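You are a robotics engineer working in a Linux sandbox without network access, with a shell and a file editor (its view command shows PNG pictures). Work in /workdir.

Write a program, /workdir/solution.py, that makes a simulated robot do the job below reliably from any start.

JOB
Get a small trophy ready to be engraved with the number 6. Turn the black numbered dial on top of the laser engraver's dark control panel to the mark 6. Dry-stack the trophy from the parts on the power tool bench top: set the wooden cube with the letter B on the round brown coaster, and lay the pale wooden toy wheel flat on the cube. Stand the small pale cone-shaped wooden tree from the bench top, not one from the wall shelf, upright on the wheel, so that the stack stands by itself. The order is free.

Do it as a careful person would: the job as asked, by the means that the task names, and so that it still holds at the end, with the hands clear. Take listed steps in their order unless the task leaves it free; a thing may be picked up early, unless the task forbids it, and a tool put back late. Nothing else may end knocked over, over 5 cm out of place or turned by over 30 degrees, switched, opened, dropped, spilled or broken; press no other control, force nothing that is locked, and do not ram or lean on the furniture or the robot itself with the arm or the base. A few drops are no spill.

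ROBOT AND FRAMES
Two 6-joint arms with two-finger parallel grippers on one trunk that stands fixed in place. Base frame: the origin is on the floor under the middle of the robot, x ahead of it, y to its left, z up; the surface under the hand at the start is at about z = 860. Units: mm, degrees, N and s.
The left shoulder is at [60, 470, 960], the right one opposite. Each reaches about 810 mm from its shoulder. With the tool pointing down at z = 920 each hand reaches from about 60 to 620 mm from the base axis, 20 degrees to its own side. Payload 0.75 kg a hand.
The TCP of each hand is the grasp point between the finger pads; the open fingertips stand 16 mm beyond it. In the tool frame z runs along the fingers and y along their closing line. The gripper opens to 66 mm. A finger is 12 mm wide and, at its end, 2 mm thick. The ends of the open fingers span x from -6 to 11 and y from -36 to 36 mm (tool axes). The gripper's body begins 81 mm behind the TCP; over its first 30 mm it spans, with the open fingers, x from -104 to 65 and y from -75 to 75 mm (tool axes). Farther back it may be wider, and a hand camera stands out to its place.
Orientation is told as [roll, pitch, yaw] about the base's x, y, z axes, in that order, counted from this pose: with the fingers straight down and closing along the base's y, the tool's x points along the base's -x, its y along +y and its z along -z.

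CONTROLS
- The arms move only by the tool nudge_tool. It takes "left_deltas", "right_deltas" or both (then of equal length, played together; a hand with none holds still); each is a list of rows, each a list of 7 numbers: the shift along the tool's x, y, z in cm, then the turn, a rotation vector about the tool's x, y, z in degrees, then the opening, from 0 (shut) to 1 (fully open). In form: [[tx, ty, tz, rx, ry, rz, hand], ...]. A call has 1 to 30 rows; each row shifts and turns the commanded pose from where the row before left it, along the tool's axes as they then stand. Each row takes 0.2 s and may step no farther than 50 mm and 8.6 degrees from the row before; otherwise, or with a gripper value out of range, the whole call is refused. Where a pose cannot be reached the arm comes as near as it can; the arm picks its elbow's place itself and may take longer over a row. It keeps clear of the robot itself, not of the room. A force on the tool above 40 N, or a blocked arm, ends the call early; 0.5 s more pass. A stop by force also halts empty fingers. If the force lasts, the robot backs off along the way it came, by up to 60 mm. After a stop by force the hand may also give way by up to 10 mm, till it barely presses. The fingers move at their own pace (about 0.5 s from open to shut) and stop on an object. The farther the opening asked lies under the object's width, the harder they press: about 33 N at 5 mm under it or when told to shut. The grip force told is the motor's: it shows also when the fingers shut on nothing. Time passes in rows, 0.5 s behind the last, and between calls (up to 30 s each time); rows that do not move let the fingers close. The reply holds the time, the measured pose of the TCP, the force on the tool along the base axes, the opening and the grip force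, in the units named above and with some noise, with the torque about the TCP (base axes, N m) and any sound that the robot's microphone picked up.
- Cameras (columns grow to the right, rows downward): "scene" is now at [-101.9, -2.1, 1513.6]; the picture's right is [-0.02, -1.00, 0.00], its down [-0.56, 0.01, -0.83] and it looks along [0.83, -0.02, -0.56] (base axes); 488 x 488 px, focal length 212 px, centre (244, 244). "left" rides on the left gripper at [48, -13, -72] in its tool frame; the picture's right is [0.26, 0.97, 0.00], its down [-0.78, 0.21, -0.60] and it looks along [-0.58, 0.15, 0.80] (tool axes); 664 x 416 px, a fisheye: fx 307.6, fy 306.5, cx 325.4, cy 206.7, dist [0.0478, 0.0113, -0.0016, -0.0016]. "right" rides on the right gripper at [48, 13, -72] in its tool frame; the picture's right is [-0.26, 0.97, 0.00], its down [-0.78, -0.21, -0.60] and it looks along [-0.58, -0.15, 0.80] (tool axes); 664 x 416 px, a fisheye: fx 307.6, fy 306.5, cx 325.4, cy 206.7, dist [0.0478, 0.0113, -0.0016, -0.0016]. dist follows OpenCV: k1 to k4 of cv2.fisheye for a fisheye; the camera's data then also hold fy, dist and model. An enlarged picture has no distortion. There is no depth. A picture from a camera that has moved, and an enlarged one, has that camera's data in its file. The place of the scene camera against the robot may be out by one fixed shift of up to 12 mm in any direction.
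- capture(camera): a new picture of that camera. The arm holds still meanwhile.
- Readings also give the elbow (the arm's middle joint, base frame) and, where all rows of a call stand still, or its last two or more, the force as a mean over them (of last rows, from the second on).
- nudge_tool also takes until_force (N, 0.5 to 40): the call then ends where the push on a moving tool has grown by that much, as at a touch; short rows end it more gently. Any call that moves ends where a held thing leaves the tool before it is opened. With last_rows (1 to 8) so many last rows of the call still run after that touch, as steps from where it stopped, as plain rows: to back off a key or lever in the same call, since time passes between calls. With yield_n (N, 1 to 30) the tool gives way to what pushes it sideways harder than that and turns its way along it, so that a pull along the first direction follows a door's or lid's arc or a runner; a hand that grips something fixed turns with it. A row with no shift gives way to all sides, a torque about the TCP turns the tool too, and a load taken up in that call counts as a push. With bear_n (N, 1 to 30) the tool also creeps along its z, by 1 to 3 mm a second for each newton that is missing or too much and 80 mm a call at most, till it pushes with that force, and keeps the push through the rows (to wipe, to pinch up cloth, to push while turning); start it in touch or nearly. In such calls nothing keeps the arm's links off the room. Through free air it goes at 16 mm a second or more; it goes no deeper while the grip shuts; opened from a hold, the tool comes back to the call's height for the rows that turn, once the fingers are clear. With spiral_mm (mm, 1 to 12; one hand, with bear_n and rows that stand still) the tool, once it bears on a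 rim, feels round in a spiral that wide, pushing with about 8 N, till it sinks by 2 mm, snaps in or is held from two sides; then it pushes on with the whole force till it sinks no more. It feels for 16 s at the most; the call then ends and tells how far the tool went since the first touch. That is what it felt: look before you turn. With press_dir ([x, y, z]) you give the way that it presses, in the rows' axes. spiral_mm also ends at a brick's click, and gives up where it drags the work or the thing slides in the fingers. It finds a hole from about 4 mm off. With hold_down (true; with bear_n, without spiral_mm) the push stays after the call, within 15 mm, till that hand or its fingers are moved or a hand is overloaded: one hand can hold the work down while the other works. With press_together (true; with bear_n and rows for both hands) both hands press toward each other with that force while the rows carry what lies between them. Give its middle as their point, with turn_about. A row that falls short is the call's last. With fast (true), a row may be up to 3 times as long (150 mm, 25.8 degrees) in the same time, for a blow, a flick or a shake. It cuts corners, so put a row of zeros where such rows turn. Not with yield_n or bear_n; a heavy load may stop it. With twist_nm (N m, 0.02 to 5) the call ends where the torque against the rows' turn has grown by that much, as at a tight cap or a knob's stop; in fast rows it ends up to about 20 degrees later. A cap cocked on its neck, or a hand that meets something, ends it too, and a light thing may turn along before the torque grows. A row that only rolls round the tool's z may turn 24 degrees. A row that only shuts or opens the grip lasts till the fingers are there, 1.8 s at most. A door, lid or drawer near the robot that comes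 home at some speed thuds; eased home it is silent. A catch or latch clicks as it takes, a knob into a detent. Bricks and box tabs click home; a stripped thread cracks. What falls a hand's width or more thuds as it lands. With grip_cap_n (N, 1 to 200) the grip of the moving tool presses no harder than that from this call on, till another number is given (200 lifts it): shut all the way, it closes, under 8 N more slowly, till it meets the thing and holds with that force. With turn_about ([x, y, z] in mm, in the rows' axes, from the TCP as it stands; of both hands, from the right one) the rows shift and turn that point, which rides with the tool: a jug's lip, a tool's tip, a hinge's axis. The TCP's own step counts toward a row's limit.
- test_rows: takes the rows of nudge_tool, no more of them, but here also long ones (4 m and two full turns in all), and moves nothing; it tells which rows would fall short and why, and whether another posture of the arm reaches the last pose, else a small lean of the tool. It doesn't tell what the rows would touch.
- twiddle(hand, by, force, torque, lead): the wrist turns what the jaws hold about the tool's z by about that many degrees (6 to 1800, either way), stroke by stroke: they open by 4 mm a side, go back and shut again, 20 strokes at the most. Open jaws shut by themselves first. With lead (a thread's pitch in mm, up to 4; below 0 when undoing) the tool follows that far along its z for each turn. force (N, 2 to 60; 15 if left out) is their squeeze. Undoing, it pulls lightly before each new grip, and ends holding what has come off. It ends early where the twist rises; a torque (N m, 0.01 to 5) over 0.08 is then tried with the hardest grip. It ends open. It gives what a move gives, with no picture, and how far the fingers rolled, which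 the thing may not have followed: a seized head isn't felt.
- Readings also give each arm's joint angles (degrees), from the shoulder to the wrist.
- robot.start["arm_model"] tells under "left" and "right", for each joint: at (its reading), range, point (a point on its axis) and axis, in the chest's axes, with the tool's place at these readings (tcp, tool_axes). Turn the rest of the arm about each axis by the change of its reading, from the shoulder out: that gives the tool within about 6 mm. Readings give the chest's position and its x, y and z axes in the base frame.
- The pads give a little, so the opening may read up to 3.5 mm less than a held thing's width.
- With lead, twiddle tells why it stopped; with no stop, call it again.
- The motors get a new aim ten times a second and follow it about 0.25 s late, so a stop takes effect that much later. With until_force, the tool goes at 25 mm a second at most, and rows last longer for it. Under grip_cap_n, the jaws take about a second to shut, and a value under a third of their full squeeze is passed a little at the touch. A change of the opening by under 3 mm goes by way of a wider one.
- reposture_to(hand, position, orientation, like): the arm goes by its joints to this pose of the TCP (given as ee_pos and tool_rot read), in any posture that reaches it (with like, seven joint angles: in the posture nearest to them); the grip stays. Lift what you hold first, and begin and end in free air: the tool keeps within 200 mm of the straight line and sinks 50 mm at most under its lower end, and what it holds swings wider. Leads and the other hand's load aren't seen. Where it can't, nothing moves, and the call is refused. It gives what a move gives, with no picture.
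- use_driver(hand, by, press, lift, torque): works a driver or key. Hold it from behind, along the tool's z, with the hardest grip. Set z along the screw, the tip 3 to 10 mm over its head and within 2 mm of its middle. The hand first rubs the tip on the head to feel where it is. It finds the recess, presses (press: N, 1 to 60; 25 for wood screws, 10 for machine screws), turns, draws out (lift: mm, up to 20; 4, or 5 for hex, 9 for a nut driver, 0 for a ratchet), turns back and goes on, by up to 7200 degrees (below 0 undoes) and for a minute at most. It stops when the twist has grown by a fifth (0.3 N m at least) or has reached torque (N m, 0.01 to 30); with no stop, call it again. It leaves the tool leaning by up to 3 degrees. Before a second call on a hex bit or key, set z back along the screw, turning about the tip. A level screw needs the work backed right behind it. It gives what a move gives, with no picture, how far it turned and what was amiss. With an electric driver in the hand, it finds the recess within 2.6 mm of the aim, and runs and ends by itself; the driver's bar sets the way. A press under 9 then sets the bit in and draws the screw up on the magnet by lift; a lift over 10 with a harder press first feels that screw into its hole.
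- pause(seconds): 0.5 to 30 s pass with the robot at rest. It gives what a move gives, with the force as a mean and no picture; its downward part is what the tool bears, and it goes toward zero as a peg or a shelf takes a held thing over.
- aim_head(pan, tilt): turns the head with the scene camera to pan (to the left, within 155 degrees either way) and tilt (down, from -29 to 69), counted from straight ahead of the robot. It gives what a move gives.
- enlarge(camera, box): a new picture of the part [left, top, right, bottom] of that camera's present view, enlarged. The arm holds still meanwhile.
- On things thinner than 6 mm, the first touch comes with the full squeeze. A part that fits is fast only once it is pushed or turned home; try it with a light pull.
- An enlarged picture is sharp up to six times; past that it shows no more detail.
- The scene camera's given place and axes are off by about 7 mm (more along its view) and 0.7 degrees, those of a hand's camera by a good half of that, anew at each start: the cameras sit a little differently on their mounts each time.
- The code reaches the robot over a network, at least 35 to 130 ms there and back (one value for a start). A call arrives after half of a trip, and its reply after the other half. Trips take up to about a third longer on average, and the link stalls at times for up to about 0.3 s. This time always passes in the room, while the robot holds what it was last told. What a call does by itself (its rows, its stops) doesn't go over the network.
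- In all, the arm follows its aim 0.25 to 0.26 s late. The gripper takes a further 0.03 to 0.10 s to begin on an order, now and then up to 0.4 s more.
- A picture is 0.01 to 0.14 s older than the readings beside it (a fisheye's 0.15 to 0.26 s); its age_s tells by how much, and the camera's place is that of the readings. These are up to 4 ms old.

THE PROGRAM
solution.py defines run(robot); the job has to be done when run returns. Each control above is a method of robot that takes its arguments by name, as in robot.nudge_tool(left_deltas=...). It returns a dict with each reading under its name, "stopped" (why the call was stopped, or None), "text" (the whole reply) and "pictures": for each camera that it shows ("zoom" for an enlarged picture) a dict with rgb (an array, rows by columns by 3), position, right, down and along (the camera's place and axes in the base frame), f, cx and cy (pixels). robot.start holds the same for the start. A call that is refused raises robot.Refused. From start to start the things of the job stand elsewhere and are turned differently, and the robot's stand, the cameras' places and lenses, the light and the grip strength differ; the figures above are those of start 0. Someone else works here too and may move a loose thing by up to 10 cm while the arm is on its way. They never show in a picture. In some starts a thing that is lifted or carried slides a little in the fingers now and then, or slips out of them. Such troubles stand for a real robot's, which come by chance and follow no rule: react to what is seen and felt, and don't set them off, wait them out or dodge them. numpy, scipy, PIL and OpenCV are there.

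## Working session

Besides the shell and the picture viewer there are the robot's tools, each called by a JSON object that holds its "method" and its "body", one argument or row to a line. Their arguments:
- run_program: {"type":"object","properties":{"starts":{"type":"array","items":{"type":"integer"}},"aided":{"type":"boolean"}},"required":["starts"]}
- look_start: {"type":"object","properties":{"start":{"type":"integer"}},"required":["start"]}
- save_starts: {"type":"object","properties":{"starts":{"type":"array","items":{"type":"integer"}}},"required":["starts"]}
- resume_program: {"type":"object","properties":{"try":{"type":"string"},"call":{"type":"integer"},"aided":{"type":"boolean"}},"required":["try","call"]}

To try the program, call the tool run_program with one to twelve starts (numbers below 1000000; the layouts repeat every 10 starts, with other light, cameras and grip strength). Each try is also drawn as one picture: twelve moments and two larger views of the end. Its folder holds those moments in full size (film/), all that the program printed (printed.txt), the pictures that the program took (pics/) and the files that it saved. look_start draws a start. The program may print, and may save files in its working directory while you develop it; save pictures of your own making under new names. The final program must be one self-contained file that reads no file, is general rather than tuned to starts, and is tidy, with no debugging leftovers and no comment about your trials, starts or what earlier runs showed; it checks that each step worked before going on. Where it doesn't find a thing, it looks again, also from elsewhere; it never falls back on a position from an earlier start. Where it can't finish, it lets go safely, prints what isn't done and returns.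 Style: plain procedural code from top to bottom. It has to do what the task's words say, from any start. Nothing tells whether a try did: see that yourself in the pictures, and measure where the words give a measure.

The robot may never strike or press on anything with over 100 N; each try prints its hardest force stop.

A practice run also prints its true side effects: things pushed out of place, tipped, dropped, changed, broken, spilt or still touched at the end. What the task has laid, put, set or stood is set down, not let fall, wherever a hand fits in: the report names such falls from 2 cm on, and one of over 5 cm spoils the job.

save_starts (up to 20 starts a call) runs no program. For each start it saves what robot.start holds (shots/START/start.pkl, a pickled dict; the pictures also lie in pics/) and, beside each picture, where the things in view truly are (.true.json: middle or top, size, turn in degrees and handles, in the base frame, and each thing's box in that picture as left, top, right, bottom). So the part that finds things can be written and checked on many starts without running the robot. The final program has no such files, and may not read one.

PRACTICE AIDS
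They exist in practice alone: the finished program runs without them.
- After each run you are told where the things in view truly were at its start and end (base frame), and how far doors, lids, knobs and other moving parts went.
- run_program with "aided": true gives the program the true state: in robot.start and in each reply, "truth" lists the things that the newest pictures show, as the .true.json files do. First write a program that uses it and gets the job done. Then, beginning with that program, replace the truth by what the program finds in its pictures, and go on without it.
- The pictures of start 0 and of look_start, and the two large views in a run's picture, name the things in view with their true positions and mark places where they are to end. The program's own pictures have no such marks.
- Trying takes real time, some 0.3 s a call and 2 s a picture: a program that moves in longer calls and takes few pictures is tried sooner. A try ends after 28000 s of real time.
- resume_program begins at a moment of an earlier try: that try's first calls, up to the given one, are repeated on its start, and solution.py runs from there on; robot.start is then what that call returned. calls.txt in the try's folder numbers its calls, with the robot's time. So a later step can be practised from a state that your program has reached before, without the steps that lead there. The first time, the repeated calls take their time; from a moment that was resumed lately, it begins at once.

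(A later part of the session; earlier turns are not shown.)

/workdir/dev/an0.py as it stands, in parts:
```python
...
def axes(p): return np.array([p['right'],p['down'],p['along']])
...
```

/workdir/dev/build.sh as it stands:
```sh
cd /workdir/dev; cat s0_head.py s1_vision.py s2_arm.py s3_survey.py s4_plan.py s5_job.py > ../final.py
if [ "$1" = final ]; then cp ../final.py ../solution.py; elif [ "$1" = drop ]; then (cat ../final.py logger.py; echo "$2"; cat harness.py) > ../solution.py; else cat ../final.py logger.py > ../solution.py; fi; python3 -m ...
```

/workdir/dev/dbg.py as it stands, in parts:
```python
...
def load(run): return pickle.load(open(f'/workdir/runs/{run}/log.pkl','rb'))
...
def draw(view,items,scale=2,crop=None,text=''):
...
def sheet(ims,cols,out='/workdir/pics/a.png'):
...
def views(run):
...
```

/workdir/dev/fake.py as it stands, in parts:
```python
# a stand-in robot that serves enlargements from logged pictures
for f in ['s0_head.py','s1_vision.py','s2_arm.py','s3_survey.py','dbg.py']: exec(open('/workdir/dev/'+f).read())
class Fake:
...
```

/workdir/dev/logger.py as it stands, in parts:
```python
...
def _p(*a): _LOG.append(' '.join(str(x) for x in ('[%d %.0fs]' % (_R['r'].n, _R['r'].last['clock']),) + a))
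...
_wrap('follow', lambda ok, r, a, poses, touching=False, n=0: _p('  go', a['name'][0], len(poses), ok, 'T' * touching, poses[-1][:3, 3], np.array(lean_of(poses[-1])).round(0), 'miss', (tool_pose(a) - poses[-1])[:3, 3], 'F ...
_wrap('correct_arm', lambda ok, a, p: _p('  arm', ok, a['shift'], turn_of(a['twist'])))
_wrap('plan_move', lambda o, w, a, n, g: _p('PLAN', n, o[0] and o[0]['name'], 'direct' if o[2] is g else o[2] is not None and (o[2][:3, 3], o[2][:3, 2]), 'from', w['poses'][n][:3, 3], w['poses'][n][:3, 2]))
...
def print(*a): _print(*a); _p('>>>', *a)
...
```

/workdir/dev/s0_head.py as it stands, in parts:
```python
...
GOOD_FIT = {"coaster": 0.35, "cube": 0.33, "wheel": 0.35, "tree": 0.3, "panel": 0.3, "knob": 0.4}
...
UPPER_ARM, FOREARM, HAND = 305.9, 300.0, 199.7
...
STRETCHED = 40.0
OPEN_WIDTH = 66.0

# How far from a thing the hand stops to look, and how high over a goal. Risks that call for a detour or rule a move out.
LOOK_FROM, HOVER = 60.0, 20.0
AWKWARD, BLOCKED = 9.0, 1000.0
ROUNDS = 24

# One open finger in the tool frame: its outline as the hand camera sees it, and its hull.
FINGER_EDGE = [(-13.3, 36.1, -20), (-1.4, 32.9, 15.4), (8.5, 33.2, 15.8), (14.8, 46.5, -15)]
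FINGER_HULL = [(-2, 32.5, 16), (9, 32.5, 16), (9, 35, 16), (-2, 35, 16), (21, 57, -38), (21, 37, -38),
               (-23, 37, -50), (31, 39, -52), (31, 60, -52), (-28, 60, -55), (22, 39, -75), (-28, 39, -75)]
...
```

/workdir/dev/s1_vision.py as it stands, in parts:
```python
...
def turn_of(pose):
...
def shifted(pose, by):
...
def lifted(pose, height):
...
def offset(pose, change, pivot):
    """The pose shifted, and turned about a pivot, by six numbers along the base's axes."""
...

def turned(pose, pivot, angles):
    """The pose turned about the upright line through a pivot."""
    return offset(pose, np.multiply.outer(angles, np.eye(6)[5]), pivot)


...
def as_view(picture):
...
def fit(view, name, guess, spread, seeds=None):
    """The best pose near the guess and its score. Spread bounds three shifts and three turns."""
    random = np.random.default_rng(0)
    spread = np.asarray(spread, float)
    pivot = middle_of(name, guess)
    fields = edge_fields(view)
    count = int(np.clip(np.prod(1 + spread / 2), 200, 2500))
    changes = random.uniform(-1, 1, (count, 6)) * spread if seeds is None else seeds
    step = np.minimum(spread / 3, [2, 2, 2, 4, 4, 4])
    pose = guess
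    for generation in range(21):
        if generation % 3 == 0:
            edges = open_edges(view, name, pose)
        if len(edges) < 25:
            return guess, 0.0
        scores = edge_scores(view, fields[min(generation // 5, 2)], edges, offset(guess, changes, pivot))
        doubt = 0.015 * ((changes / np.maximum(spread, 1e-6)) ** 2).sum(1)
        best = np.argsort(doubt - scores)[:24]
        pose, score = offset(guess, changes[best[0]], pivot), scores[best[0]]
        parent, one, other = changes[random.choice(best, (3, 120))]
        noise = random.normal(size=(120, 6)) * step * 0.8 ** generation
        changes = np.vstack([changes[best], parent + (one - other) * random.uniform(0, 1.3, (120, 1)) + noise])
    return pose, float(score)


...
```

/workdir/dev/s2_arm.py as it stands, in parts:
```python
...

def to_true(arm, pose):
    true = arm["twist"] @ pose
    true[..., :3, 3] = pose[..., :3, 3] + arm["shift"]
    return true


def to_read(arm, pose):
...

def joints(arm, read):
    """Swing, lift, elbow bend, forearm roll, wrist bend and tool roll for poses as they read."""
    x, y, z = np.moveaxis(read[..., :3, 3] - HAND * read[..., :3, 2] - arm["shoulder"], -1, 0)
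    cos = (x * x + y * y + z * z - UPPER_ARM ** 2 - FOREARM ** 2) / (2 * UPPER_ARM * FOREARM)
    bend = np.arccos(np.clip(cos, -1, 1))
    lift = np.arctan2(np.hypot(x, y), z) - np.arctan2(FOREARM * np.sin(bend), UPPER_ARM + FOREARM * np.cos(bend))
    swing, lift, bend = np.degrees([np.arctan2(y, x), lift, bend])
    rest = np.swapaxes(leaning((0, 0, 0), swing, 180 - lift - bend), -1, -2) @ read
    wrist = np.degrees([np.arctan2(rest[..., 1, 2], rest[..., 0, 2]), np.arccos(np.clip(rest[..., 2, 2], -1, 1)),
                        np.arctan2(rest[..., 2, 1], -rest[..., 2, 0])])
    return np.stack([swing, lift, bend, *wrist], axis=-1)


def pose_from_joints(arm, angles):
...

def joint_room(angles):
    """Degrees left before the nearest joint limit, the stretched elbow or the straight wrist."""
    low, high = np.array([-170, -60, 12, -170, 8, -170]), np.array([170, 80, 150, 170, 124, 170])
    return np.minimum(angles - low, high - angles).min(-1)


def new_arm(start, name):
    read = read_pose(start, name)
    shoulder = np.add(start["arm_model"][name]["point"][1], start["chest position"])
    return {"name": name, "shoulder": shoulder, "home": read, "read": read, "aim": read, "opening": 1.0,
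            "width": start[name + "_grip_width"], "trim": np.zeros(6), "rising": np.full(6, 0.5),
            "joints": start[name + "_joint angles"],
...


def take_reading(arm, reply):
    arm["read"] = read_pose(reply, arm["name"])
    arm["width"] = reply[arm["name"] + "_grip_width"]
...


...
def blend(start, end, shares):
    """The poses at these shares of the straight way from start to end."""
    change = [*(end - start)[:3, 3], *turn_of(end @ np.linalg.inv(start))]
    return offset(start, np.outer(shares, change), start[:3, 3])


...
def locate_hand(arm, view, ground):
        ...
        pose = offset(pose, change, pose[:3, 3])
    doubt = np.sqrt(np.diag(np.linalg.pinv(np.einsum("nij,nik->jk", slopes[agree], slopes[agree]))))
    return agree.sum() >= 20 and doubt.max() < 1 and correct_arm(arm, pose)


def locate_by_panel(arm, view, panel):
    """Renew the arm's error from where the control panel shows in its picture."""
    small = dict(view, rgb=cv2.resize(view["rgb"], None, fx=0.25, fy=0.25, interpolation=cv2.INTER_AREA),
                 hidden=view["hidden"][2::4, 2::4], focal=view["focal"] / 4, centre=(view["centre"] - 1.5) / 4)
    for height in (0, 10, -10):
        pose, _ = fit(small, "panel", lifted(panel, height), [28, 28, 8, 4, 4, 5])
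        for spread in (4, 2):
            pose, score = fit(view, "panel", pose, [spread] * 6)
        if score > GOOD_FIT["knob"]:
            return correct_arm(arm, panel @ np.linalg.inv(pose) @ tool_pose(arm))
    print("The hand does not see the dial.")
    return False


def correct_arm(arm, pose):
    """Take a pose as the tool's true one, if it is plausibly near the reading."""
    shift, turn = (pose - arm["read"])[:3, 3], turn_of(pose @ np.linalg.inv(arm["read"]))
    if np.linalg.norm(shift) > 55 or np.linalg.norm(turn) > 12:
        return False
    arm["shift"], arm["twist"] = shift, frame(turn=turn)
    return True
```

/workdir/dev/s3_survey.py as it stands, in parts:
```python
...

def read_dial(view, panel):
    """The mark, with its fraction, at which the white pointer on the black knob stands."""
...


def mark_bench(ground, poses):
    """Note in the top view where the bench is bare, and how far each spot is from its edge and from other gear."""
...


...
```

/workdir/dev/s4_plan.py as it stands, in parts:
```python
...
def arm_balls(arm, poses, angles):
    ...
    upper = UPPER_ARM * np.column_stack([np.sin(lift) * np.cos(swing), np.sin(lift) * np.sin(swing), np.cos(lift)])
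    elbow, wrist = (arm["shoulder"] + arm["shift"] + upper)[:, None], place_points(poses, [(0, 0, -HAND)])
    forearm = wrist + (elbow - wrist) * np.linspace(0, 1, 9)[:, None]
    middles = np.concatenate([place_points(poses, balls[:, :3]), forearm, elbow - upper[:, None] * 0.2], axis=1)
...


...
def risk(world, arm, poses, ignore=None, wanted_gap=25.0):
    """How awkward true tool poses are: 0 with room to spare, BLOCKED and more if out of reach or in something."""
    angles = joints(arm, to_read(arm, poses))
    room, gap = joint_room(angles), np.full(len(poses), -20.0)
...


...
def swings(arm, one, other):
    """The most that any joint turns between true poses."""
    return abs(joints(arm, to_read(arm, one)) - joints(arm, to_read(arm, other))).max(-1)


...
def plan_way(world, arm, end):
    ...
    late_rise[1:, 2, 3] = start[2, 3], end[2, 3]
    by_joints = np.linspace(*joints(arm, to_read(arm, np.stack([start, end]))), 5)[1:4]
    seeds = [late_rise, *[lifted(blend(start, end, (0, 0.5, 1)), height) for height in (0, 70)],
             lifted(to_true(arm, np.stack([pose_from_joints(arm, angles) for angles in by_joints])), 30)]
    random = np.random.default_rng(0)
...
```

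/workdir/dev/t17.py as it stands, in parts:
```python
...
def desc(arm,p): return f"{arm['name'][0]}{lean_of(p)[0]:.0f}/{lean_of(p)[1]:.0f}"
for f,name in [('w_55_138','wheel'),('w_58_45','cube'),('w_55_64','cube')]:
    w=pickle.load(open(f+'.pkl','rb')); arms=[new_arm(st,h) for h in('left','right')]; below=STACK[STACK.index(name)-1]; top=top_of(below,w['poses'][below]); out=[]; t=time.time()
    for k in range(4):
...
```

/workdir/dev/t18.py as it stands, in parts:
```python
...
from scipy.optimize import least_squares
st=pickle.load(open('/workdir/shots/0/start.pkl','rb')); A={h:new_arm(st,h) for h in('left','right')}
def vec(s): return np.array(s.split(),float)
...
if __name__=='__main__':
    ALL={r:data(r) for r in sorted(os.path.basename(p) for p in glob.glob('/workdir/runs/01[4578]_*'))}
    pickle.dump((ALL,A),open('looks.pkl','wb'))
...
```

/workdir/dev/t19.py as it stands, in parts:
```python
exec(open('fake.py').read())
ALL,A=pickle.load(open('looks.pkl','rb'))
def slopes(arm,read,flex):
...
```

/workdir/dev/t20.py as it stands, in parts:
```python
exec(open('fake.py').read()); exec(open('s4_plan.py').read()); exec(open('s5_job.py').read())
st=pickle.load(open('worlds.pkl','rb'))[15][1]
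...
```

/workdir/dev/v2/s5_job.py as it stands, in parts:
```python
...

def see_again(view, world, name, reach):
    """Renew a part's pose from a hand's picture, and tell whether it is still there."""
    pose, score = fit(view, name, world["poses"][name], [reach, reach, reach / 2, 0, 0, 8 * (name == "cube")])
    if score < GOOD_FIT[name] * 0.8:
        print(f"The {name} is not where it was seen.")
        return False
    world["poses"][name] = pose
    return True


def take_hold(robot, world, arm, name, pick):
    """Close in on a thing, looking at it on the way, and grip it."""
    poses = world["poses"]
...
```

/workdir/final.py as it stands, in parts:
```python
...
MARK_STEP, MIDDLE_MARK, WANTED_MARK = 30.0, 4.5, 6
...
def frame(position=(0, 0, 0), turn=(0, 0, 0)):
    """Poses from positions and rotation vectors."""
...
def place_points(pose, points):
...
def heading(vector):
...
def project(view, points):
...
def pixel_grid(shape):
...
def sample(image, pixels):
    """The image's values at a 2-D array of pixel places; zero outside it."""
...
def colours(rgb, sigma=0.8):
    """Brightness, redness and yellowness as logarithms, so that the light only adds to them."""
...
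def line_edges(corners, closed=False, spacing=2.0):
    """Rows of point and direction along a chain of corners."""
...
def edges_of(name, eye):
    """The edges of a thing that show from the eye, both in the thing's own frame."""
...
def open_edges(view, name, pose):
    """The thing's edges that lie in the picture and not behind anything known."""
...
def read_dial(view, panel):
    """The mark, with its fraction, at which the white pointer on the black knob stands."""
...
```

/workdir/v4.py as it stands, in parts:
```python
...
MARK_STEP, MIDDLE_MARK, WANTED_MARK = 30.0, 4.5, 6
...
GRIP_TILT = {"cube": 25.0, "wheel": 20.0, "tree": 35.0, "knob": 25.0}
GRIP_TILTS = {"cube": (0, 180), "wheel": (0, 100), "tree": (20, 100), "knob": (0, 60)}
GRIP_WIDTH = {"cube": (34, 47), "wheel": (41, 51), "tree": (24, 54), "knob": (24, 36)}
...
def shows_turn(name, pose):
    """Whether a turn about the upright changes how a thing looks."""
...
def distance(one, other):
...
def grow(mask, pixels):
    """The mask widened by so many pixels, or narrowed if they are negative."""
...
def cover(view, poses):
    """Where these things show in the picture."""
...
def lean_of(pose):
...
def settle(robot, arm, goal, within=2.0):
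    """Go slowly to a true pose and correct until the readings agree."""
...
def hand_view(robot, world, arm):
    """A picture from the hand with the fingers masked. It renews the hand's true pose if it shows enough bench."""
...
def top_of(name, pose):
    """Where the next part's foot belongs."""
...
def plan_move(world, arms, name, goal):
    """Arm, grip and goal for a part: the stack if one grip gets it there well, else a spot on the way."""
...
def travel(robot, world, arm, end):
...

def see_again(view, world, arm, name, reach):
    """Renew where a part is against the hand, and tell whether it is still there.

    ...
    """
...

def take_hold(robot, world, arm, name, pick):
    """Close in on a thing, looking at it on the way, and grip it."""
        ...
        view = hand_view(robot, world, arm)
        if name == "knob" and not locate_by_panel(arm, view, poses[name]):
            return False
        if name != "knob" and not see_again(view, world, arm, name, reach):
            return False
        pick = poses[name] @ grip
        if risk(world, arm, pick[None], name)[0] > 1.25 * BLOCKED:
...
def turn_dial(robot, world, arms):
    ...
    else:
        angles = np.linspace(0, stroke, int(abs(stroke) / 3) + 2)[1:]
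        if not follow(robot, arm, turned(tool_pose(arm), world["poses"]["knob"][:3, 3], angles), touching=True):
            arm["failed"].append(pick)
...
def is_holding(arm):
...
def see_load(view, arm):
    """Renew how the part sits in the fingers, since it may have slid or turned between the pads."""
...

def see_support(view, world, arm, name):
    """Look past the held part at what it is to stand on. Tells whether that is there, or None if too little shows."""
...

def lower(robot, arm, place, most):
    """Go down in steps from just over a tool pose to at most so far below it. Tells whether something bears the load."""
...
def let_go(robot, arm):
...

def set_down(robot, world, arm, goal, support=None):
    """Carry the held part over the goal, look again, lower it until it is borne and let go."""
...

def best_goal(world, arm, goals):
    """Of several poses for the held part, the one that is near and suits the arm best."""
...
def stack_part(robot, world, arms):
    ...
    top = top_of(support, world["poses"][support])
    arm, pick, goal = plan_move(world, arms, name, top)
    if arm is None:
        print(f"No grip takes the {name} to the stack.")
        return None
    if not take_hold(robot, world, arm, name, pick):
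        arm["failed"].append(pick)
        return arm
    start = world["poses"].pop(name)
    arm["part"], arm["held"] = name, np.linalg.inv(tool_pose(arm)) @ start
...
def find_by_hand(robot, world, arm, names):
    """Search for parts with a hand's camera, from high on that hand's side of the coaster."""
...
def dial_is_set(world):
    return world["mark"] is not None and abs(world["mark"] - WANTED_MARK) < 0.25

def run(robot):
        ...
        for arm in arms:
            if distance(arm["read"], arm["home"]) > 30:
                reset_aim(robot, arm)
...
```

View /workdir/pics/a.png

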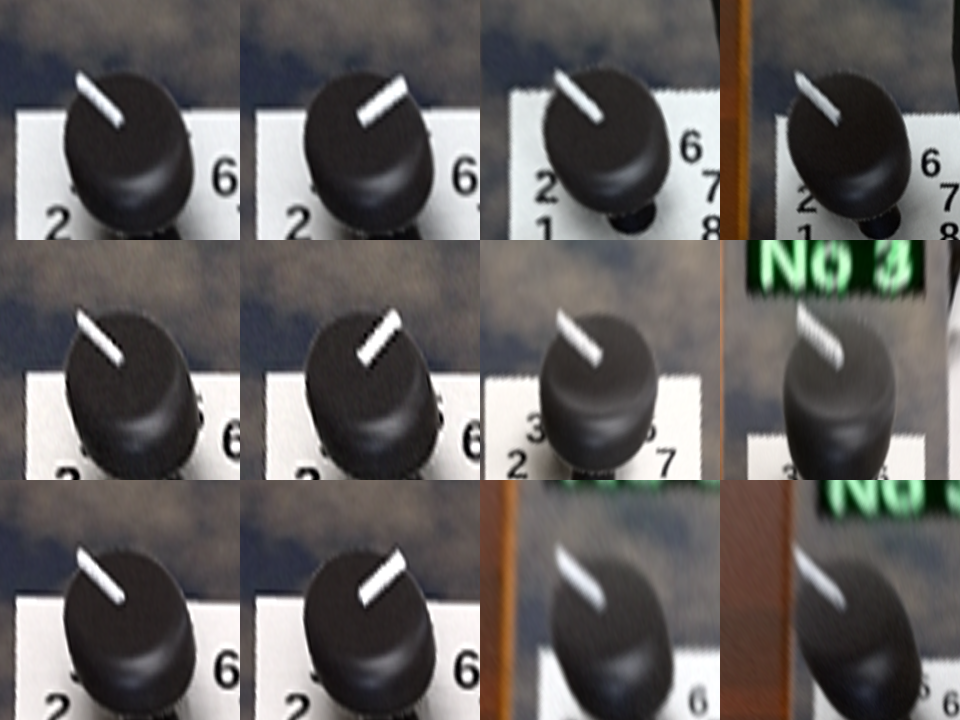

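```bash
cd /workdir/dev; cat > t22.py <<'E'
exec(open('fake.py').read())
def read2(view, panel):
    angles = np.arange(-180, 180, 3.0)
    places = np.pad(pixel_grid((11, 11)).reshape(-1, 2) * 0.6 - 3, ((0, 0), (0, 1)))
    poses = panel @ frame(places[:, None], np.outer(-angles, (0, 0, 1))).reshape(-1, 4, 4)
    brightness = colours(view["rgb"])[..., 0]
    middle, left, right, behind = [
        sample(brightness, project(view, place_points(poses, line_edges(ends, spacing=1)[:, :3]))).mean(1)
        for ends in [[(1, y, 22.6), (12, y, 22.6)] for y in (0, 3.5, -3.5)] + [[(-4, 0, 22), (-10, 0, 22)]]]
    contrast = middle - np.maximum((left + right) / 2, behind)
    pointer = poses[contrast.argmax()]
    strip = np.pad(pixel_grid((33, 25)) / (2, 4) + (2, -4), ((0, 0), (0, 0), (0, 1)), constant_values=22.6)
    out=[]
    for _ in range(2):
        light = sample(view["rgb"].astype(np.float32).mean(-1), project(view, place_points(pointer, strip)))
        weight = (light - (light.max() + np.median(light)) / 2).clip(0)
        mean=np.average(strip[...,:2].reshape(-1,2),0,weight.ravel())
        cols=weight.sum(0); mid=(weight*strip[...,1]).sum(0)/(cols+1e-9); x=strip[0,:,0]; ok=cols>0.6*cols.max()
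        ok&=np.roll(ok,2)&np.roll(ok,-2)
        slope,c=np.polyfit(x[ok],mid[ok],1)
        pointer=pointer@frame((0,c,0),(0,0,np.degrees(np.arctan(slope))))
    return MIDDLE_MARK-heading((np.linalg.inv(panel)@pointer)[:3,0])/MARK_STEP, x[ok].min(), x[ok].max(), (np.linalg.inv(panel)@pointer)[:2,3]
import os
for run in sorted(os.path.basename(p) for p in glob.glob('/workdir/runs/01[478]_*')):
    V=[v for v in views(run) if v[1]=='panel']; H=[v for v in V if v[4]['dist'] is None]; A=[v for v in V if v[4]['dist'] is not None and v[6][0]==2]
    print(run,'head',' '.join('%.2f/%.2f'%(read_dial(v[4],v[2]),read2(v[4],v[2])[0]) for v in H[:5]),'| hand',' '.join('%.2f'%read2(v[4],v[2])[0] for v in A), read2(H[-1][4],H[-1][2])[1:])
E
python3 t22.py
```

```text
014_start36 head 2.95/3.02 4.95/4.99 5.95/6.03 6.00/6.04 5.95/6.03 | hand 2.98 3.01 4.98 4.99 (np.float64(2.0), np.float64(14.0), array([-1.6,  0.2]))
014_start52 head 3.00/2.98 5.00/4.95 5.90/5.94 5.90/5.94 5.95/5.95 | hand 3.01 3.08 4.98 5.00 (np.float64(2.0), np.float64(14.0), array([-1.73,  0.07]))
017_start60 head 2.95/3.04 5.95/5.98 5.95/5.98 5.95/5.98 5.95/5.98 | hand 2.99 3.00 (np.float64(2.0), np.float64(14.0), array([-1.15,  0.05]))
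017_start63 head 3.00/2.98 5.95/5.99 5.95/5.99 5.95/5.99 5.95/5.98 | hand 2.96 3.04 (np.float64(2.0), np.float64(14.0), array([-2.35,  0.05]))Traceback (most recent call last):
  File "/workdir/dev/t22.py", line 26, in <module>
    print(run,'head',' '.join('%.2f/%.2f'%(read_dial(v[4],v[2]),read2(v[4],v[2])[0]) for v in H[:5]),'| hand',' '.join('%.2f'%read2(v[4],v[2])[0] for v in A), read2(H[-1][4],H[-1][2])[1:])
                                                                                                              ~~~~~~~~^^^^^^^^^^^^^^^^^^^^^^^^^^^^^^^^^^^^^^^
  File "/workdir/dev/t22.py", line 26, in <genexpr>
    print(run,'head',' '.join('%.2f/%.2f'%(read_dial(v[4],v[2]),read2(v[4],v[2])[0]) for v in H[:5]),'| hand',' '.join('%.2f'%read2(v[4],v[2])[0] for v in A), read2(H[-1][4],H[-1][2])[1:])
                                                                                                                              ~~~~~^^^^^^^^^^^
  File "/workdir/dev/t22.py", line 20, in read2
    slope,c=np.polyfit(x[ok],mid[ok],1)
            ~~~~~~~~~~^^^^^^^^^^^^^^^^^
    raise TypeError("expected non-empty vector for x")
TypeError: expected non-empty vector for x
```

```bash
cd /workdir/dev; cat > t22.py <<'E'
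exec(open('fake.py').read())
def read2(view, panel):
    """The mark, with its fraction, at which the white pointer on the black knob stands."""
    places = np.pad(pixel_grid((11, 11)).reshape(-1, 2) * 0.6 - 3, ((0, 0), (0, 1)), constant_values=22.6)
    poses = frame(places[:, None], np.outer(range(-180, 180, 3), (0, 0, 1))).reshape(-1, 4, 4)
    brightness = colours(view["rgb"])[..., 0]
    middle, left, right, behind = [
        sample(brightness, project(view, place_points(panel @ poses, line_edges(ends, spacing=1)[:, :3]))).mean(1)
        for ends in [[(1, y, 0), (12, y, 0)] for y in (0, 3.5, -3.5)] + [[(-4, 0, 0), (-10, 0, 0)]]]
    contrast = middle - np.maximum((left + right) / 2, behind)
    pointer = poses[contrast.argmax()]
    strip = np.pad(pixel_grid((17, 14)) / 2 + (4.5, -4), ((0, 0), (0, 0), (0, 1)))
    for _ in range(3):
        across, along = np.gradient(sample(brightness, project(view, place_points(panel @ pointer, strip))))
        pointer = pointer @ frame(turn=(0, 0, -np.degrees((across * along).sum() / ((across ** 2).sum() + 1e-6))))
    return MIDDLE_MARK - heading(pointer[:3, 0]) / MARK_STEP if contrast.max() > 0.6 else None
import os
for run in sorted(os.path.basename(p) for p in glob.glob('/workdir/runs/01[478]_*')):
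    V=[v for v in views(run) if v[1]=='panel']; H=[v for v in V if v[4]['dist'] is None]; A=[v for v in V if v[4]['dist'] is not None and v[6][0]==2]
    print(run,'head',' '.join('%.2f'%(read2(v[4],v[2])) for v in H[:7]),'| hand',' '.join('%.2f'%read2(v[4],v[2]) for v in A))
E
python3 t22.py
```

```text
014_start36 head 3.03 4.99 6.01 6.00 6.00 6.01 | hand 2.99 3.01 4.99 5.00
014_start52 head 2.99 4.97 5.94 5.94 5.94 5.94 5.93 | hand 2.94 3.84 4.98 4.97
017_start60 head 3.04 5.97 5.97 5.97 5.97 5.97 | hand 2.99 3.04
017_start63 head 3.01 5.99 5.99 5.99 5.98 | hand 2.99 3.04
017_start64 head 3.03 5.97 5.96 5.96 5.97 5.98 | hand 3.00 3.00
017_start67 head 3.01 6.05 6.05 6.04 6.04 | hand 3.04 2.98
018_start61 head 3.00 6.16 6.17 6.17 6.17 6.16 6.17 | hand 2.98 2.99
018_start62 head 3.04 4.00 5.77 | hand 3.02 3.00 4.00 4.01
018_start65 head 3.01 5.00 5.97 5.97 5.97 5.96 5.97 | hand 2.99 3.04 5.01 4.99
018_start66 head 3.04 6.03 6.03 6.03 6.03 6.03 | hand 3.00 3.01
018_start68 head 2.99 6.01 6.02 6.02 6.03 | hand 2.99 3.00
018_start69 head 3.00 6.01 6.00 6.00 6.01 | hand 2.99 3.00
```

```bash
cd /workdir/dev; mkdir -p v4 && cp s*.py logger.py v4/; python3 - <<'E'
import re
def sub(f, a, b, n=1):
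    s=open(f).read(); assert s.count(a)>=1, (f,a); assert n==0 or s.count(a)==n, (f,a,s.count(a)); open(f,'w').write(s.replace(a,b))
# ---- head
sub('s0_head.py','''OPEN_WIDTH = 66.0

# How far from a thing the hand stops to look, and how high over a goal. Risks that call for a detour or rule a move out.
LOOK_FROM, HOVER = 60.0, 20.0
AWKWARD''','''OPEN_WIDTH = 66.0
# What the readings may be off by: a shift against the map that both arms share, then each arm's six joints.
ERROR_SPREAD = np.array([10, 10, 4, *[0.5, 0.5, 0.5, 1.5, 1.5, 2] * 2])
# What one picture tells of the tool's pose at best, along and about the base's axes.
SIGHT_DOUBT = np.diag([0.7, 0.7, 0.7, 0.25, 0.25, 0.25]) ** 2

# How far from a thing the hand stops to look, and how high over a goal.
LOOK_FROM, HOVER = 60.0, 20.0
# Risks that call for a detour, and that rule a move out.
AWKWARD''')
# ---- vision
sub('s1_vision.py','''def turned(pose, pivot''','''def change_to(start, end):
    """The six numbers that offset the start, about its own origin, to the end."""
    return np.array([*(end - start)[:3, 3], *turn_of(end @ np.linalg.inv(start))])


def turned(pose, pivot''')
sub('s1_vision.py','''        changes = np.vstack([changes[best], parent + (one - other) * random.uniform(0, 1.3, (120, 1)) + noise])
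''','''        children = parent + (one - other) * random.uniform(0, 1.3, (120, 1)) + noise
        changes = np.vstack([changes[best], children.clip(-1.5 * spread, 1.5 * spread)])
''')
sub('s1_vision.py','Spread bounds three shifts and three turns.','Spread tells how near, for three shifts and three turns.')
# ---- arm
s=open('s2_arm.py').read()
a=s.index('def to_true('); b=s.index('def joints(')
s=s[:a]+s[b:]
s=s.replace('''def joint_room(''','''def to_true(arm, angles, nudge=0):
    """The true tool pose at these readings of the joints."""
    error = arm["error"]["mean"][arm["own"]] + nudge
    return shifted(pose_from_joints(arm, angles + error[3:]), error[:3])


def to_joints(arm, poses):
    """What the joints read at true tool poses."""
    error = arm["error"]["mean"][arm["own"]]
    return joints(arm, shifted(poses, -error[:3])) - error[3:]


def tool_pose(arm, nudge=0):
    return to_true(arm, joints(arm, arm["read"]), nudge)


def joint_room(''')
a=s.index('def new_arm('); b=s.index('def take_reading(')
s=s[:a]+'''def new_arms(start):
    error = {"mean": np.zeros(len(ERROR_SPREAD)), "doubt": np.diag(ERROR_SPREAD ** 2)}
    arms = []
    for name, own in [("left", np.r_[0:3, 3:9]), ("right", np.r_[0:3, 9:15])]:
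        arm = {"name": name, "error": error, "own": own, "trim": np.zeros(6), "rising": np.full(6, 0.5),
               "opening": 1.0, "target": None, "part": None, "held": None, "failed": [],
               "shoulder": np.add(start["arm_model"][name]["point"][1], start["chest position"])}
        take_reading(arm, start)
        arm["aim"], arm["home"] = arm["read"], joints(arm, arm["read"])
        arm["camera"] = np.linalg.inv(arm["read"]) @ as_view(start["pictures"][name])["pose"]
        arms.append(arm)
    return arms


'''+s[b:]
s=s.replace('''    change = [*(end - start)[:3, 3], *turn_of(end @ np.linalg.inv(start))]
    return offset(start, np.outer(shares, change), start[:3, 3])''','''    return offset(start, np.outer(shares, change_to(start, end)), start[:3, 3])''')
s=s.replace('joints(arm, to_read(arm, poses))','to_joints(arm, poses)')
s=s.replace('''    doubt = np.sqrt(np.diag(np.linalg.pinv(np.einsum("nij,nik->jk", slopes[agree], slopes[agree]))))
    return agree.sum() >= 20 and doubt.max() < 1 and correct_arm(arm, pose)
''','''    doubt = np.linalg.pinv(np.einsum("nij,nik->jk", slopes[agree], slopes[agree]))
    return agree.sum() >= 20 and doubt.max() < 1 and correct_arm(arm, pose, SIGHT_DOUBT + 4 * doubt)
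''')
a=s.index('def locate_by_panel(')
s=s[:a]+'''def locate_by_panel(arm, view, panel):
    """Renew the arm's error from where the control panel shows in its picture. Gives the panel's pose, or None."""
    small = dict(view, rgb=cv2.resize(view["rgb"], None, fx=0.25, fy=0.25, interpolation=cv2.INTER_AREA),
                 hidden=view["hidden"][2::4, 2::4], focal=view["focal"] / 4, centre=(view["centre"] - 1.5) / 4)
    for height in (0, 10, -10):
        pose, _ = fit(small, "panel", lifted(panel, height), [28, 28, 8, 4, 4, 5])
        for spread in (4, 2):
            pose, score = fit(view, "panel", pose, [spread] * 6)
        from_tool = np.linalg.inv(tool_pose(arm)) @ pose
        if score > GOOD_FIT["knob"] and correct_arm(arm, panel @ np.linalg.inv(from_tool), 4 * SIGHT_DOUBT):
            return tool_pose(arm) @ from_tool
    return None


def correct_arm(arm, pose, doubt):
    """Weigh a sighting of the tool's true pose into what is known of the errors (a Kalman filter's step)."""
    error, now = arm["error"], tool_pose(arm)
    miss = change_to(now, pose)
    if np.linalg.norm(miss[:3]) > 55 or np.linalg.norm(miss[3:]) > 12:
        return False
    slopes = np.zeros((6, len(ERROR_SPREAD)))
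    slopes[:, arm["own"]] = np.transpose([change_to(now, tool_pose(arm, nudge)) for nudge in np.eye(9)])
    before = error["doubt"] + np.diag((0.1 * ERROR_SPREAD) ** 2)
    gain = before @ slopes.T @ np.linalg.inv(slopes @ before @ slopes.T + doubt)
    error["mean"], error["doubt"] = error["mean"] + gain @ miss, before - gain @ slopes @ before
    return True
'''
open('s2_arm.py','w').write(s)
# ---- survey
s=open('s3_survey.py').read()
a=s.index('def read_dial('); b=s.index('def mark_bench(')
t=open('t22.py').read(); new=t[t.index('def read2('):t.index('import os')].replace('read2','read_dial')
new=new.replace('    pointer = poses[contrast.argmax()]\n','    # The slant of the edges in a strip along the pointer gives its angle more finely.\n    pointer = poses[contrast.argmax()]\n')
open('s3_survey.py','w').write(s[:a]+new+'\n\n'+s[b:])
# ---- plan
sub('s4_plan.py','joints(arm, to_read(arm, poses))','to_joints(arm, poses)')
sub('s4_plan.py','abs(joints(arm, to_read(arm, one)) - joints(arm, to_read(arm, other)))','abs(to_joints(arm, one) - to_joints(arm, other))')
sub('s4_plan.py','''    elbow, wrist = (arm["shoulder"] + arm["shift"] + upper)[:, None], place_points(poses, [(0, 0, -HAND)])
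''','''    elbow = (arm["shoulder"] + arm["error"]["mean"][:3] + upper)[:, None]
    wrist = place_points(poses, [(0, 0, -HAND)])
''')
sub('s4_plan.py','np.linspace(*joints(arm, to_read(arm, np.stack([start, end]))), 5)[1:4]','np.linspace(to_joints(arm, start), to_joints(arm, end), 5)[1:4]')
sub('s4_plan.py','lifted(to_true(arm, np.stack([pose_from_joints(arm, angles) for angles in by_joints])), 30)]','lifted(np.stack([to_true(arm, angles) for angles in by_joints]), 30)]')
E
grep -n "to_read\|\"shift\"\|twist\|new_arm(" s*.py
cat > t23.py <<'E'
exec(open('fake.py').read())
ALL,A=pickle.load(open('looks.pkl','rb')); st=pickle.load(open('/workdir/shots/0/start.pkl','rb'))
src=open('s2_arm.py').read(); src=src[src.index('def correct_arm'):]
def ev(drift,sight,spread=ERROR_SPREAD):
    global ERROR_SPREAD; old=ERROR_SPREAD; ERROR_SPREAD=np.array(spread)
    exec(src.replace('0.1 * ERR','%f * ERR'%drift),globals()); E=[];F=[];R=[]
    for r,D in ALL.items():
        for arm in new_arms(st):
            last=None
            for read,true,kind,w in D[arm['name']]:
                arm['read']=read; m=change_to(tool_pose(arm),true); a=joints(arm,read)
                if last is None and arm['name']=='right': F.append(m)
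                if last is not None and abs(a-last).max()>20: E.append(m)
                correct_arm(arm,true,sight*SIGHT_DOUBT*(4 if kind=='panel' else 1)); last=a; R.append(change_to(tool_pose(arm),true))
    f=lambda E:'%s %s'%(np.percentile(np.linalg.norm(np.array(E)[:,:3],axis=1),[50,95,100]).round(1),np.percentile(np.linalg.norm(np.array(E)[:,3:],axis=1),[50,95,100]).round(1))
    print(drift,sight,'far',f(E),'first',f(F),'resid',f(R)); ERROR_SPREAD=old
for d in (0,.03,.06,.1,.2): ev(d,1)
ev(.06,2); ev(.06,.5); ev(.06,1,[10,10,4,*[.5,.5,.5,2,2,2]*2]); ev(.06,1,[10,10,4,*[.3,.3,.3,1.5,1.5,2]*2]); ev(.06,1,[10,10,4,*[1,1,1,2,2,2]*2])
E
python3 t23.py
```

```text
s5_job.py:27:    arm["shift"] = arm["shift"] + hand_error
s5_job.py:235:    arms = [new_arm(robot.start, name) for name in ("left", "right")]
0 1 far [1.5 4.7 6.4] [0.4 1.2 2.2] first [ 9.7 17.5 18.3] [3.4 4.5 4.8] resid [0.9 2.3 3.5] [0.3 0.7 1.2]
0.03 1 far [1.4 5.1 6.5] [0.4 1.2 2.2] first [10.3 17.5 18.3] [3.4 4.5 4.8] resid [0.6 1.5 2.5] [0.3 0.7 1.2]
0.06 1 far [1.6 5.4 6.7] [0.4 1.2 2.2] first [10.3 17.4 18.3] [3.4 4.5 4.8] resid [0.4 1.2 1.8] [0.2 0.6 1.1]
0.1 1 far [1.7 5.7 6.7] [0.4 1.2 2.2] first [10.2 17.3 18.2] [3.4 4.5 4.8] resid [0.3 0.8 1.5] [0.2 0.5 1. ]
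0.2 1 far [1.8 5.4 7.2] [0.4 1.2 2.2] first [ 9.9 17.2 18. ] [3.4 4.5 4.8] resid [0.2 0.4 1.2] [0.1 0.4 0.7]
0.06 2 far [1.5 5.3 6.2] [0.4 1.2 2.1] first [10.3 17.2 17.9] [3.4 4.5 4.8] resid [0.5 1.4 2.2] [0.3 0.7 1.3]
0.06 0.5 far [1.6 5.6 7.4] [0.4 1.2 2.3] first [10.  17.5 18.5] [3.4 4.5 4.8] resid [0.3 1.  1.4] [0.2 0.5 1. ]
0.06 1 far [1.6 5.5 6.9] [0.4 1.2 2.2] first [10.4 17.3 18.2] [3.4 4.5 4.8] resid [0.4 1.2 1.7] [0.2 0.6 1.1]
0.06 1 far [1.5 5.3 6.9] [0.4 1.2 2.2] first [10.3 17.1 17.9] [3.4 4.5 4.8] resid [0.5 1.3 2.1] [0.2 0.6 1.2]
0.06 1 far [1.6 5.2 7.3] [0.4 1.3 2.1] first [ 9.  17.9 18.8] [3.4 4.5 4.8] resid [0.3 1.  1.4] [0.2 0.5 0.9]
```

```bash
cd /workdir/dev; sed -i 's/(0.1 \* ERROR_SPREAD)/(0.06 * ERROR_SPREAD)/' s2_arm.py; cat > t24.py <<'E'
exec(open('fake.py').read()); import os
ims=[]
for run in sorted(os.path.basename(p) for p in glob.glob('/workdir/runs/01[4578]_*')):
    V=[v for v in views(run) if v[4]['dist'] is not None and v[1]!='panel' and v[6][0] in (7,19) and v[6][2]>0]
    out=[]
    for n,name,pose,score,v,guess,spread in V:
        full=len(edges_of(name,np.linalg.solve(guess,v['pose'][:,3])[:3]))
        tilt=np.degrees(np.arccos(-v['pose'][2,2]))-37
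        out.append('%s t%.0f %d/%d %.2f %s'%(name[:2],tilt,len(open_edges(v,name,guess)),full,score,(pose-guess)[:3,3].round(0).astype(int).tolist()))
        if name=='wheel' and run[:3]!='015': ims.append(cv2.resize(draw(v,[(name,pose)],1,text=run[-2:]+' %.2f'%score),None,fx=.5,fy=.5))
    print(run[-2:],' | '.join(out))
sheet(ims[:16],4)
E
python3 t24.py
```

```text
36 co t32 120/282 0.74 [1, 0, -1] | cu t30 123/195 0.63 [0, 0, 0] | wh t36 52/265 0.54 [1, 1, -1]
52 co t48 180/242 0.68 [0, 0, 0] | co t48 109/237 0.71 [0, 1, 0] | cu t32 120/195 0.61 [0, -1, 1] | wh t35 111/267 0.56 [1, 0, 0]
50 co t61 188/237 0.35 [-4, 17, -1] | co t61 157/227 0.39 [1, -1, -2] | co t59 129/233 0.38 [1, -2, 1] | co t68 204/235 0.45 [-2, 2, 1] | co t64 127/226 0.47 [1, -4, 0] | co t-22 81/246 0.66 [0, 0, 0]
51 co t50 186/245 0.64 [1, 1, -1] | co t38 165/269 0.72 [0, 0, 0]
55 co t-21 73/238 0.63 [0, 0, -1]
58 
60 co t44 85/264 0.74 [3, 0, -2] | co t42 99/264 0.72 [-2, 0, 1] | cu t3 85/195 0.64 [0, 1, 0] | wh t24 72/278 0.48 [1, 1, -1]
63 co t38 101/273 0.73 [1, 0, 0] | cu t15 113/195 0.72 [0, -1, 2] | wh t28 115/278 0.49 [1, -1, 2]
64 co t27 127/282 0.75 [0, 0, 0] | cu t26 102/195 0.62 [0, -1, 1] | wh t32 94/278 0.46 [1, 3, 0]
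67 co t30 143/283 0.72 [1, 0, -1] | cu t21 155/228 0.77 [0, 0, 0] | wh t38 128/265 0.51 [1, 1, -1]
61 co t23 122/279 0.76 [0, 0, 0] | cu t19 144/228 0.76 [0, 0, 1] | wh t67 181/253 0.21 [-4, 7, -4] | wh t73 234/251 0.26 [-2, -37, -1] | wh t74 146/246 0.52 [39, -30, -4] | wh t74 67/245 0.39 [14, -16, 2] | wh t74 86/247 0.50 [20, -14, 7]
62 
65 co t33 110/283 0.74 [1, 0, -1] | co t31 145/283 0.73 [0, 0, 0] | cu t35 115/195 0.66 [1, 0, 0] | wh t41 113/264 0.57 [-3, 9, 0] | wh t41 112/263 0.59 [0, 0, 0]
66 co t32 153/284 0.74 [0, 1, -1] | cu t35 135/195 0.63 [0, 0, 0]
68 co t37 98/277 0.77 [0, 0, -1] | cu t24 115/195 0.72 [0, 0, 0] | wh t35 97/269 0.52 [0, -1, 0]
69 co t28 115/280 0.77 [0, 0, 0] | cu t23 118/195 0.70 [0, 1, 0] | wh t37 111/266 0.51 [2, 0, -1]
```

View /workdir/pics/a.png

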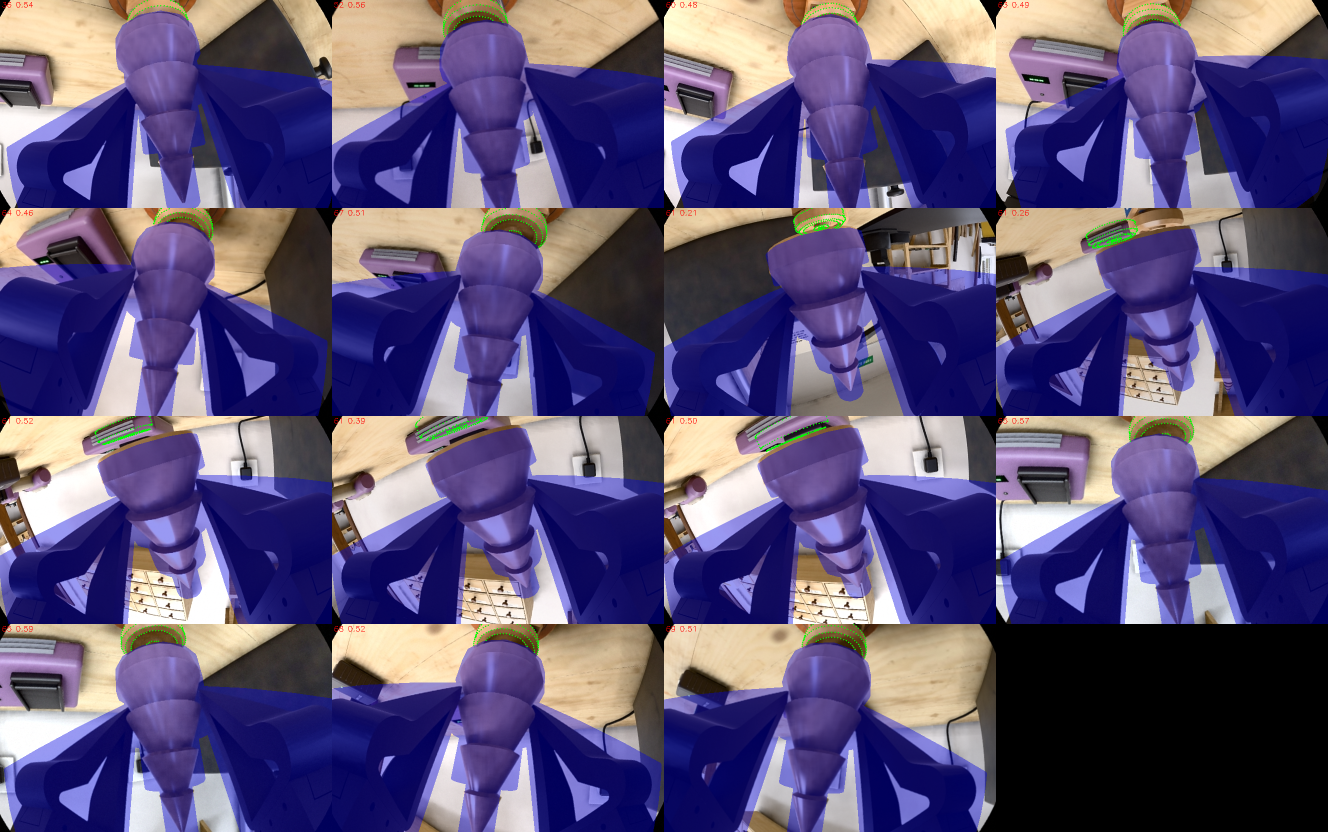

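```bash
cd /workdir/dev; python3 - <<'E'
def sub(f, a, b, n=1):
    s=open(f).read(); assert s.count(a)==n, (f,a,s.count(a)); open(f,'w').write(s.replace(a,b))
def swap(f, start, end, new):
    s=open(f).read(); a=s.index(start); b=s.index(end); open(f,'w').write(s[:a]+new+'\n\n'+s[b:])
f='s5_job.py'
swap(f,'def see_again(','def take_hold(','''def see_again(view, world, name, reach):
    """Renew where a part is against the hand, and tell whether it is still there."""
    known = world["poses"][name]
    reach = reach if view["located"] else reach + 4
    pose, score = fit(view, name, known, [reach, reach, reach / 2, 0, 0, 8 * shows_turn(name, known)])
    if score < GOOD_FIT[name]:
        aslant, aslant_score = fit(view, name, pose, [4, 4, 4, 8, 8, 8])
        pose, score = (aslant, aslant_score) if aslant_score > GOOD_FIT[name] else (pose, score)
    if score > GOOD_FIT[name] * 0.8:
        world["poses"][name] = pose
    return score > GOOD_FIT[name] * 0.8
''')
sub(f,'''        if name == "knob" and not locate_by_panel(arm, view, poses[name]):
            return False
        if name != "knob" and not see_again(view, world, arm, name, reach):
            return False
''','''        if not (see_panel(view, world, arm) if name == "knob" else see_again(view, world, name, reach)):
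            print(f"The {name} is not where it was seen.")
            return False
''')
swap(f,'def see_support(','def lower(','''def support_is_gone(view, world, arm, name):
    """Look past the held part at what it is to stand on. A hand that points nearly level sees too little of it."""
    load = grow(cover(view, {arm["part"]: tool_pose(arm) @ arm["held"]}), 4)
    past = {key: value for key, value in dict(view, hidden=view["hidden"] | load).items() if key != "fields"}
    shows = lean_of(tool_pose(arm))[1] < 55 and len(open_edges(past, name, world["poses"][name])) > 50
    return shows and not see_again(past, world, name, 6)
''')
swap(f,'def set_down(','def best_goal(','''def place_for(arm, goal):
    """The tool pose that puts the held part at the goal. The soft arm slides outward a little as it touches down."""
    outward = (goal[:3, 3] - arm["shoulder"]) * (1, 1, 0)
    return shifted(goal, -2 * outward / np.linalg.norm(outward)) @ np.linalg.inv(arm["held"])


def set_down(robot, world, arm, goal, support=None):
    """Carry the held part over the goal, look again, lower it until it is borne and let go."""
    name, place = arm["part"], place_for(arm, goal)
    for _ in range(3):
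        if not travel(robot, world, arm, lifted(place, HOVER)):
            break
        view = hand_view(robot, world, arm)
        if not is_holding(arm):
            break
        see_load(view, arm)
        if support and support_is_gone(view, world, arm, support):
            print(f"The {support} is not where it was seen.")
            break
        if support:
            goal = shifted(goal, (top_of(support, world["poses"][support]) - goal)[:3, 3])
        place = place_for(arm, goal)
        if distance(tool_pose(arm), lifted(place, HOVER)) > 9:
            continue
        if settle(robot, arm, lifted(place, 7)) and lower(robot, arm, place, 13):
            let_go(robot, arm)
            world["poses"][name] = goal
            return
        break
    if is_holding(arm):
        arm["failed"].append(place)
''')
sub(f,'''    arm, pick, goal = plan_move(world, arms, name, top)
    if arm is None:
''','''    arm, pick, goal = plan_move(world, arms, name, top)
    for other in arms:
        if arm is None:
            # A hand's own look tells the part's place and the arm's true reach better.
            find_by_hand(robot, world, other, [name])
            arm, pick, goal = plan_move(world, arms, name, top)
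    if arm is None:
''')
sub(f,'''    arms = [new_arm(robot.start, name) for name in ("left", "right")]
    world = {"mark": None, "stack": []}''','''    arms = new_arms(robot.start)
    world = {"mark": None, "strokes": 0, "stack": []}''')
sub(f,'distance(arm["read"], arm["home"]) > 30','distance(tool_pose(arm), to_true(arm, arm["home"])) > 30')
sub(f,'''    return world["mark"] is not None and abs(world["mark"] - WANTED_MARK) < 0.25''','''    """Whether the pointer is on the wanted mark: to within 4 degrees, or 7 after many strokes."""
    return world["mark"] is not None and abs(world["mark"] - WANTED_MARK) < (0.12 if world["strokes"] < 5 else 0.24)''')
sub(f,'''    else:
        angles = np.linspace(0, stroke''','''    else:
        world["strokes"] += 1
        angles = np.linspace(0, stroke''')
f='s2_arm.py'
swap(f,'def locate_by_panel(','def correct_arm(','''def see_panel(view, world, arm):
    """Renew the arm's error from where the control panel shows in its picture, and tell whether it does."""
    panel = world["poses"]["panel"]
    small = dict(view, rgb=cv2.resize(view["rgb"], None, fx=0.25, fy=0.25, interpolation=cv2.INTER_AREA),
                 hidden=view["hidden"][2::4, 2::4], focal=view["focal"] / 4, centre=(view["centre"] - 1.5) / 4)
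    for height in (0, 10, -10):
        pose, _ = fit(small, "panel", lifted(panel, height), [28, 28, 8, 4, 4, 5])
        for spread in (4, 2):
            pose, score = fit(view, "panel", pose, [spread] * 6)
        from_tool = np.linalg.inv(tool_pose(arm)) @ pose
        if score > GOOD_FIT["knob"] and correct_arm(arm, panel @ np.linalg.inv(from_tool), 4 * SIGHT_DOUBT):
            world["poses"]["knob"] = tool_pose(arm) @ from_tool
            return True
    return False
''')
sub('s0_head.py','"tree": (20, 100), "knob"','"tree": (20, 150), "knob"')
sub('logger.py',"lambda ok, a, p: _p('  arm', ok, a['shift'], turn_of(a['twist']))","lambda ok, a, p, d: _p('  arm', ok, change_to(a['read'], p), 'res', change_to(tool_pose(a), p), a['error']['mean'][a['own']])")
E
sed -i "s/\[new_arm(st,h) for h in('left','right')\]/new_arms(st)/" t6.py t10.py t17.py
sed -i "s/for f,name in \[('w_55_138','wheel')/for f,name in [('w_62','cube'),('w_66','tree'),('w_55_138','wheel')/" t17.py
sh build.sh; cp ../v4.py ../solution.py; python3 t17.py; python3 t5.py
```

```text
w_62 NONE 0s
w_66 r6/26(0.9)>r120/26(0.7) n31 h72 | r122/-26(2.6)>r95/80(2.3) n29 h106 7s
w_55_138 l151/-38(4.6)>l-30/52(1.8) n47 h81 3s
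w_58_45 r73/54(4.2)>r23/54(1.1) n18 h59 | l-67/-30(2.3)>l20/60(2.2) n33 h55 6s
w_55_64 l159/-26(3.5)>l-25/64(2.1) n47 h60 3s
014_start36 coaster share 0.6118905403528268
014_start52 coaster share 0.7754830113257828
012_start41 coaster share 0.7411089330719687
012_start43 coaster share 0.677277716794731
0 [] 9 11.3s 2.9891122185935575 [[-8, -4, 0], [-7, -4, 0], [-5, -5, 0], [-8, -4, 0], [-9, -4, 0]] tr0.54 cu0.62 wh0.55
2 [] 9 11.3s 3.0031863893071815 [[-7, -5, 0], [-6, -4, 0], [-4, -4, 0], [-6, -4, 0], [-10, -6, 0]] tr0.55 cu0.56 wh0.57
7 [] 9 13.3s 3.0075402903060113 [[-7, -1, 0], [-10, -2, 0], [-11, -3, 0], [-10, -3, 0], [-7, -5, 0]] tr0.58 cu0.60 wh0.55
11 [] 9 11.8s 2.972661086916923 [[-6, -3, 0], [-5, -2, 0], [-1, -2, 0], [-6, -1, 0], [-11, 1, 0]] tr0.52 cu0.64 wh0.55
12 [] 9 11.1s 3.0149106385807194 [[-1, 2, 0], [1, 1, 0], [4, 0, 0], [1, 2, 0], [-2, 2, 0]] tr0.55 cu0.51 wh0.55
13 [] 9 11.7s 2.9838640299936134 [[7, 2, 0], [8, 3, 0], [10, 2, 0], [7, 3, 0], [3, 2, 0]] tr0.60 cu0.71 wh0.57
14 [] 9 13.3s 2.994765566041072 [[-3, -12, 0], [-4, -13, 0], [-4, -14, 0], [-6, -17, 0], [0, -15, 0]] tr0.54 cu0.54 wh0.54
15 [] 9 11.1s 3.0021089201172195 [[7, 2, 0], [7, 3, 0], [9, 3, 0], [6, 3, 0], [4, 3, 0]] tr0.55 cu0.65 wh0.58
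16 [] 9 11.8s 2.987730157499512 [[2, -4, 0], [2, -3, 0], [4, -3, 0], [1, -3, 0], [0, -3, 0]] tr0.55 cu0.67 wh0.56
17 [] 9 12.3s 3.0144566857566435 [[-2, -12, 0], [-4, -11, 0], [-4, -11, 1], [-3, -12, 0], [-4, -14, 0]] tr0.53 cu0.66 wh0.56
18 [] 9 14.2s 2.991452542350938 [[2, 2, 0], [2, 2, 0], [2, 2, 0], [1, 1, 0], [3, 0, 0]] tr0.57 cu0.63 wh0.57
19 [] 9 12.8s 2.970233204246809 [[-2, -5, 0], [-1, -5, 0], [3, -6, 0], [-2, -4, 0], [-10, -3, 0]] tr0.60 cu0.64 wh0.57
```

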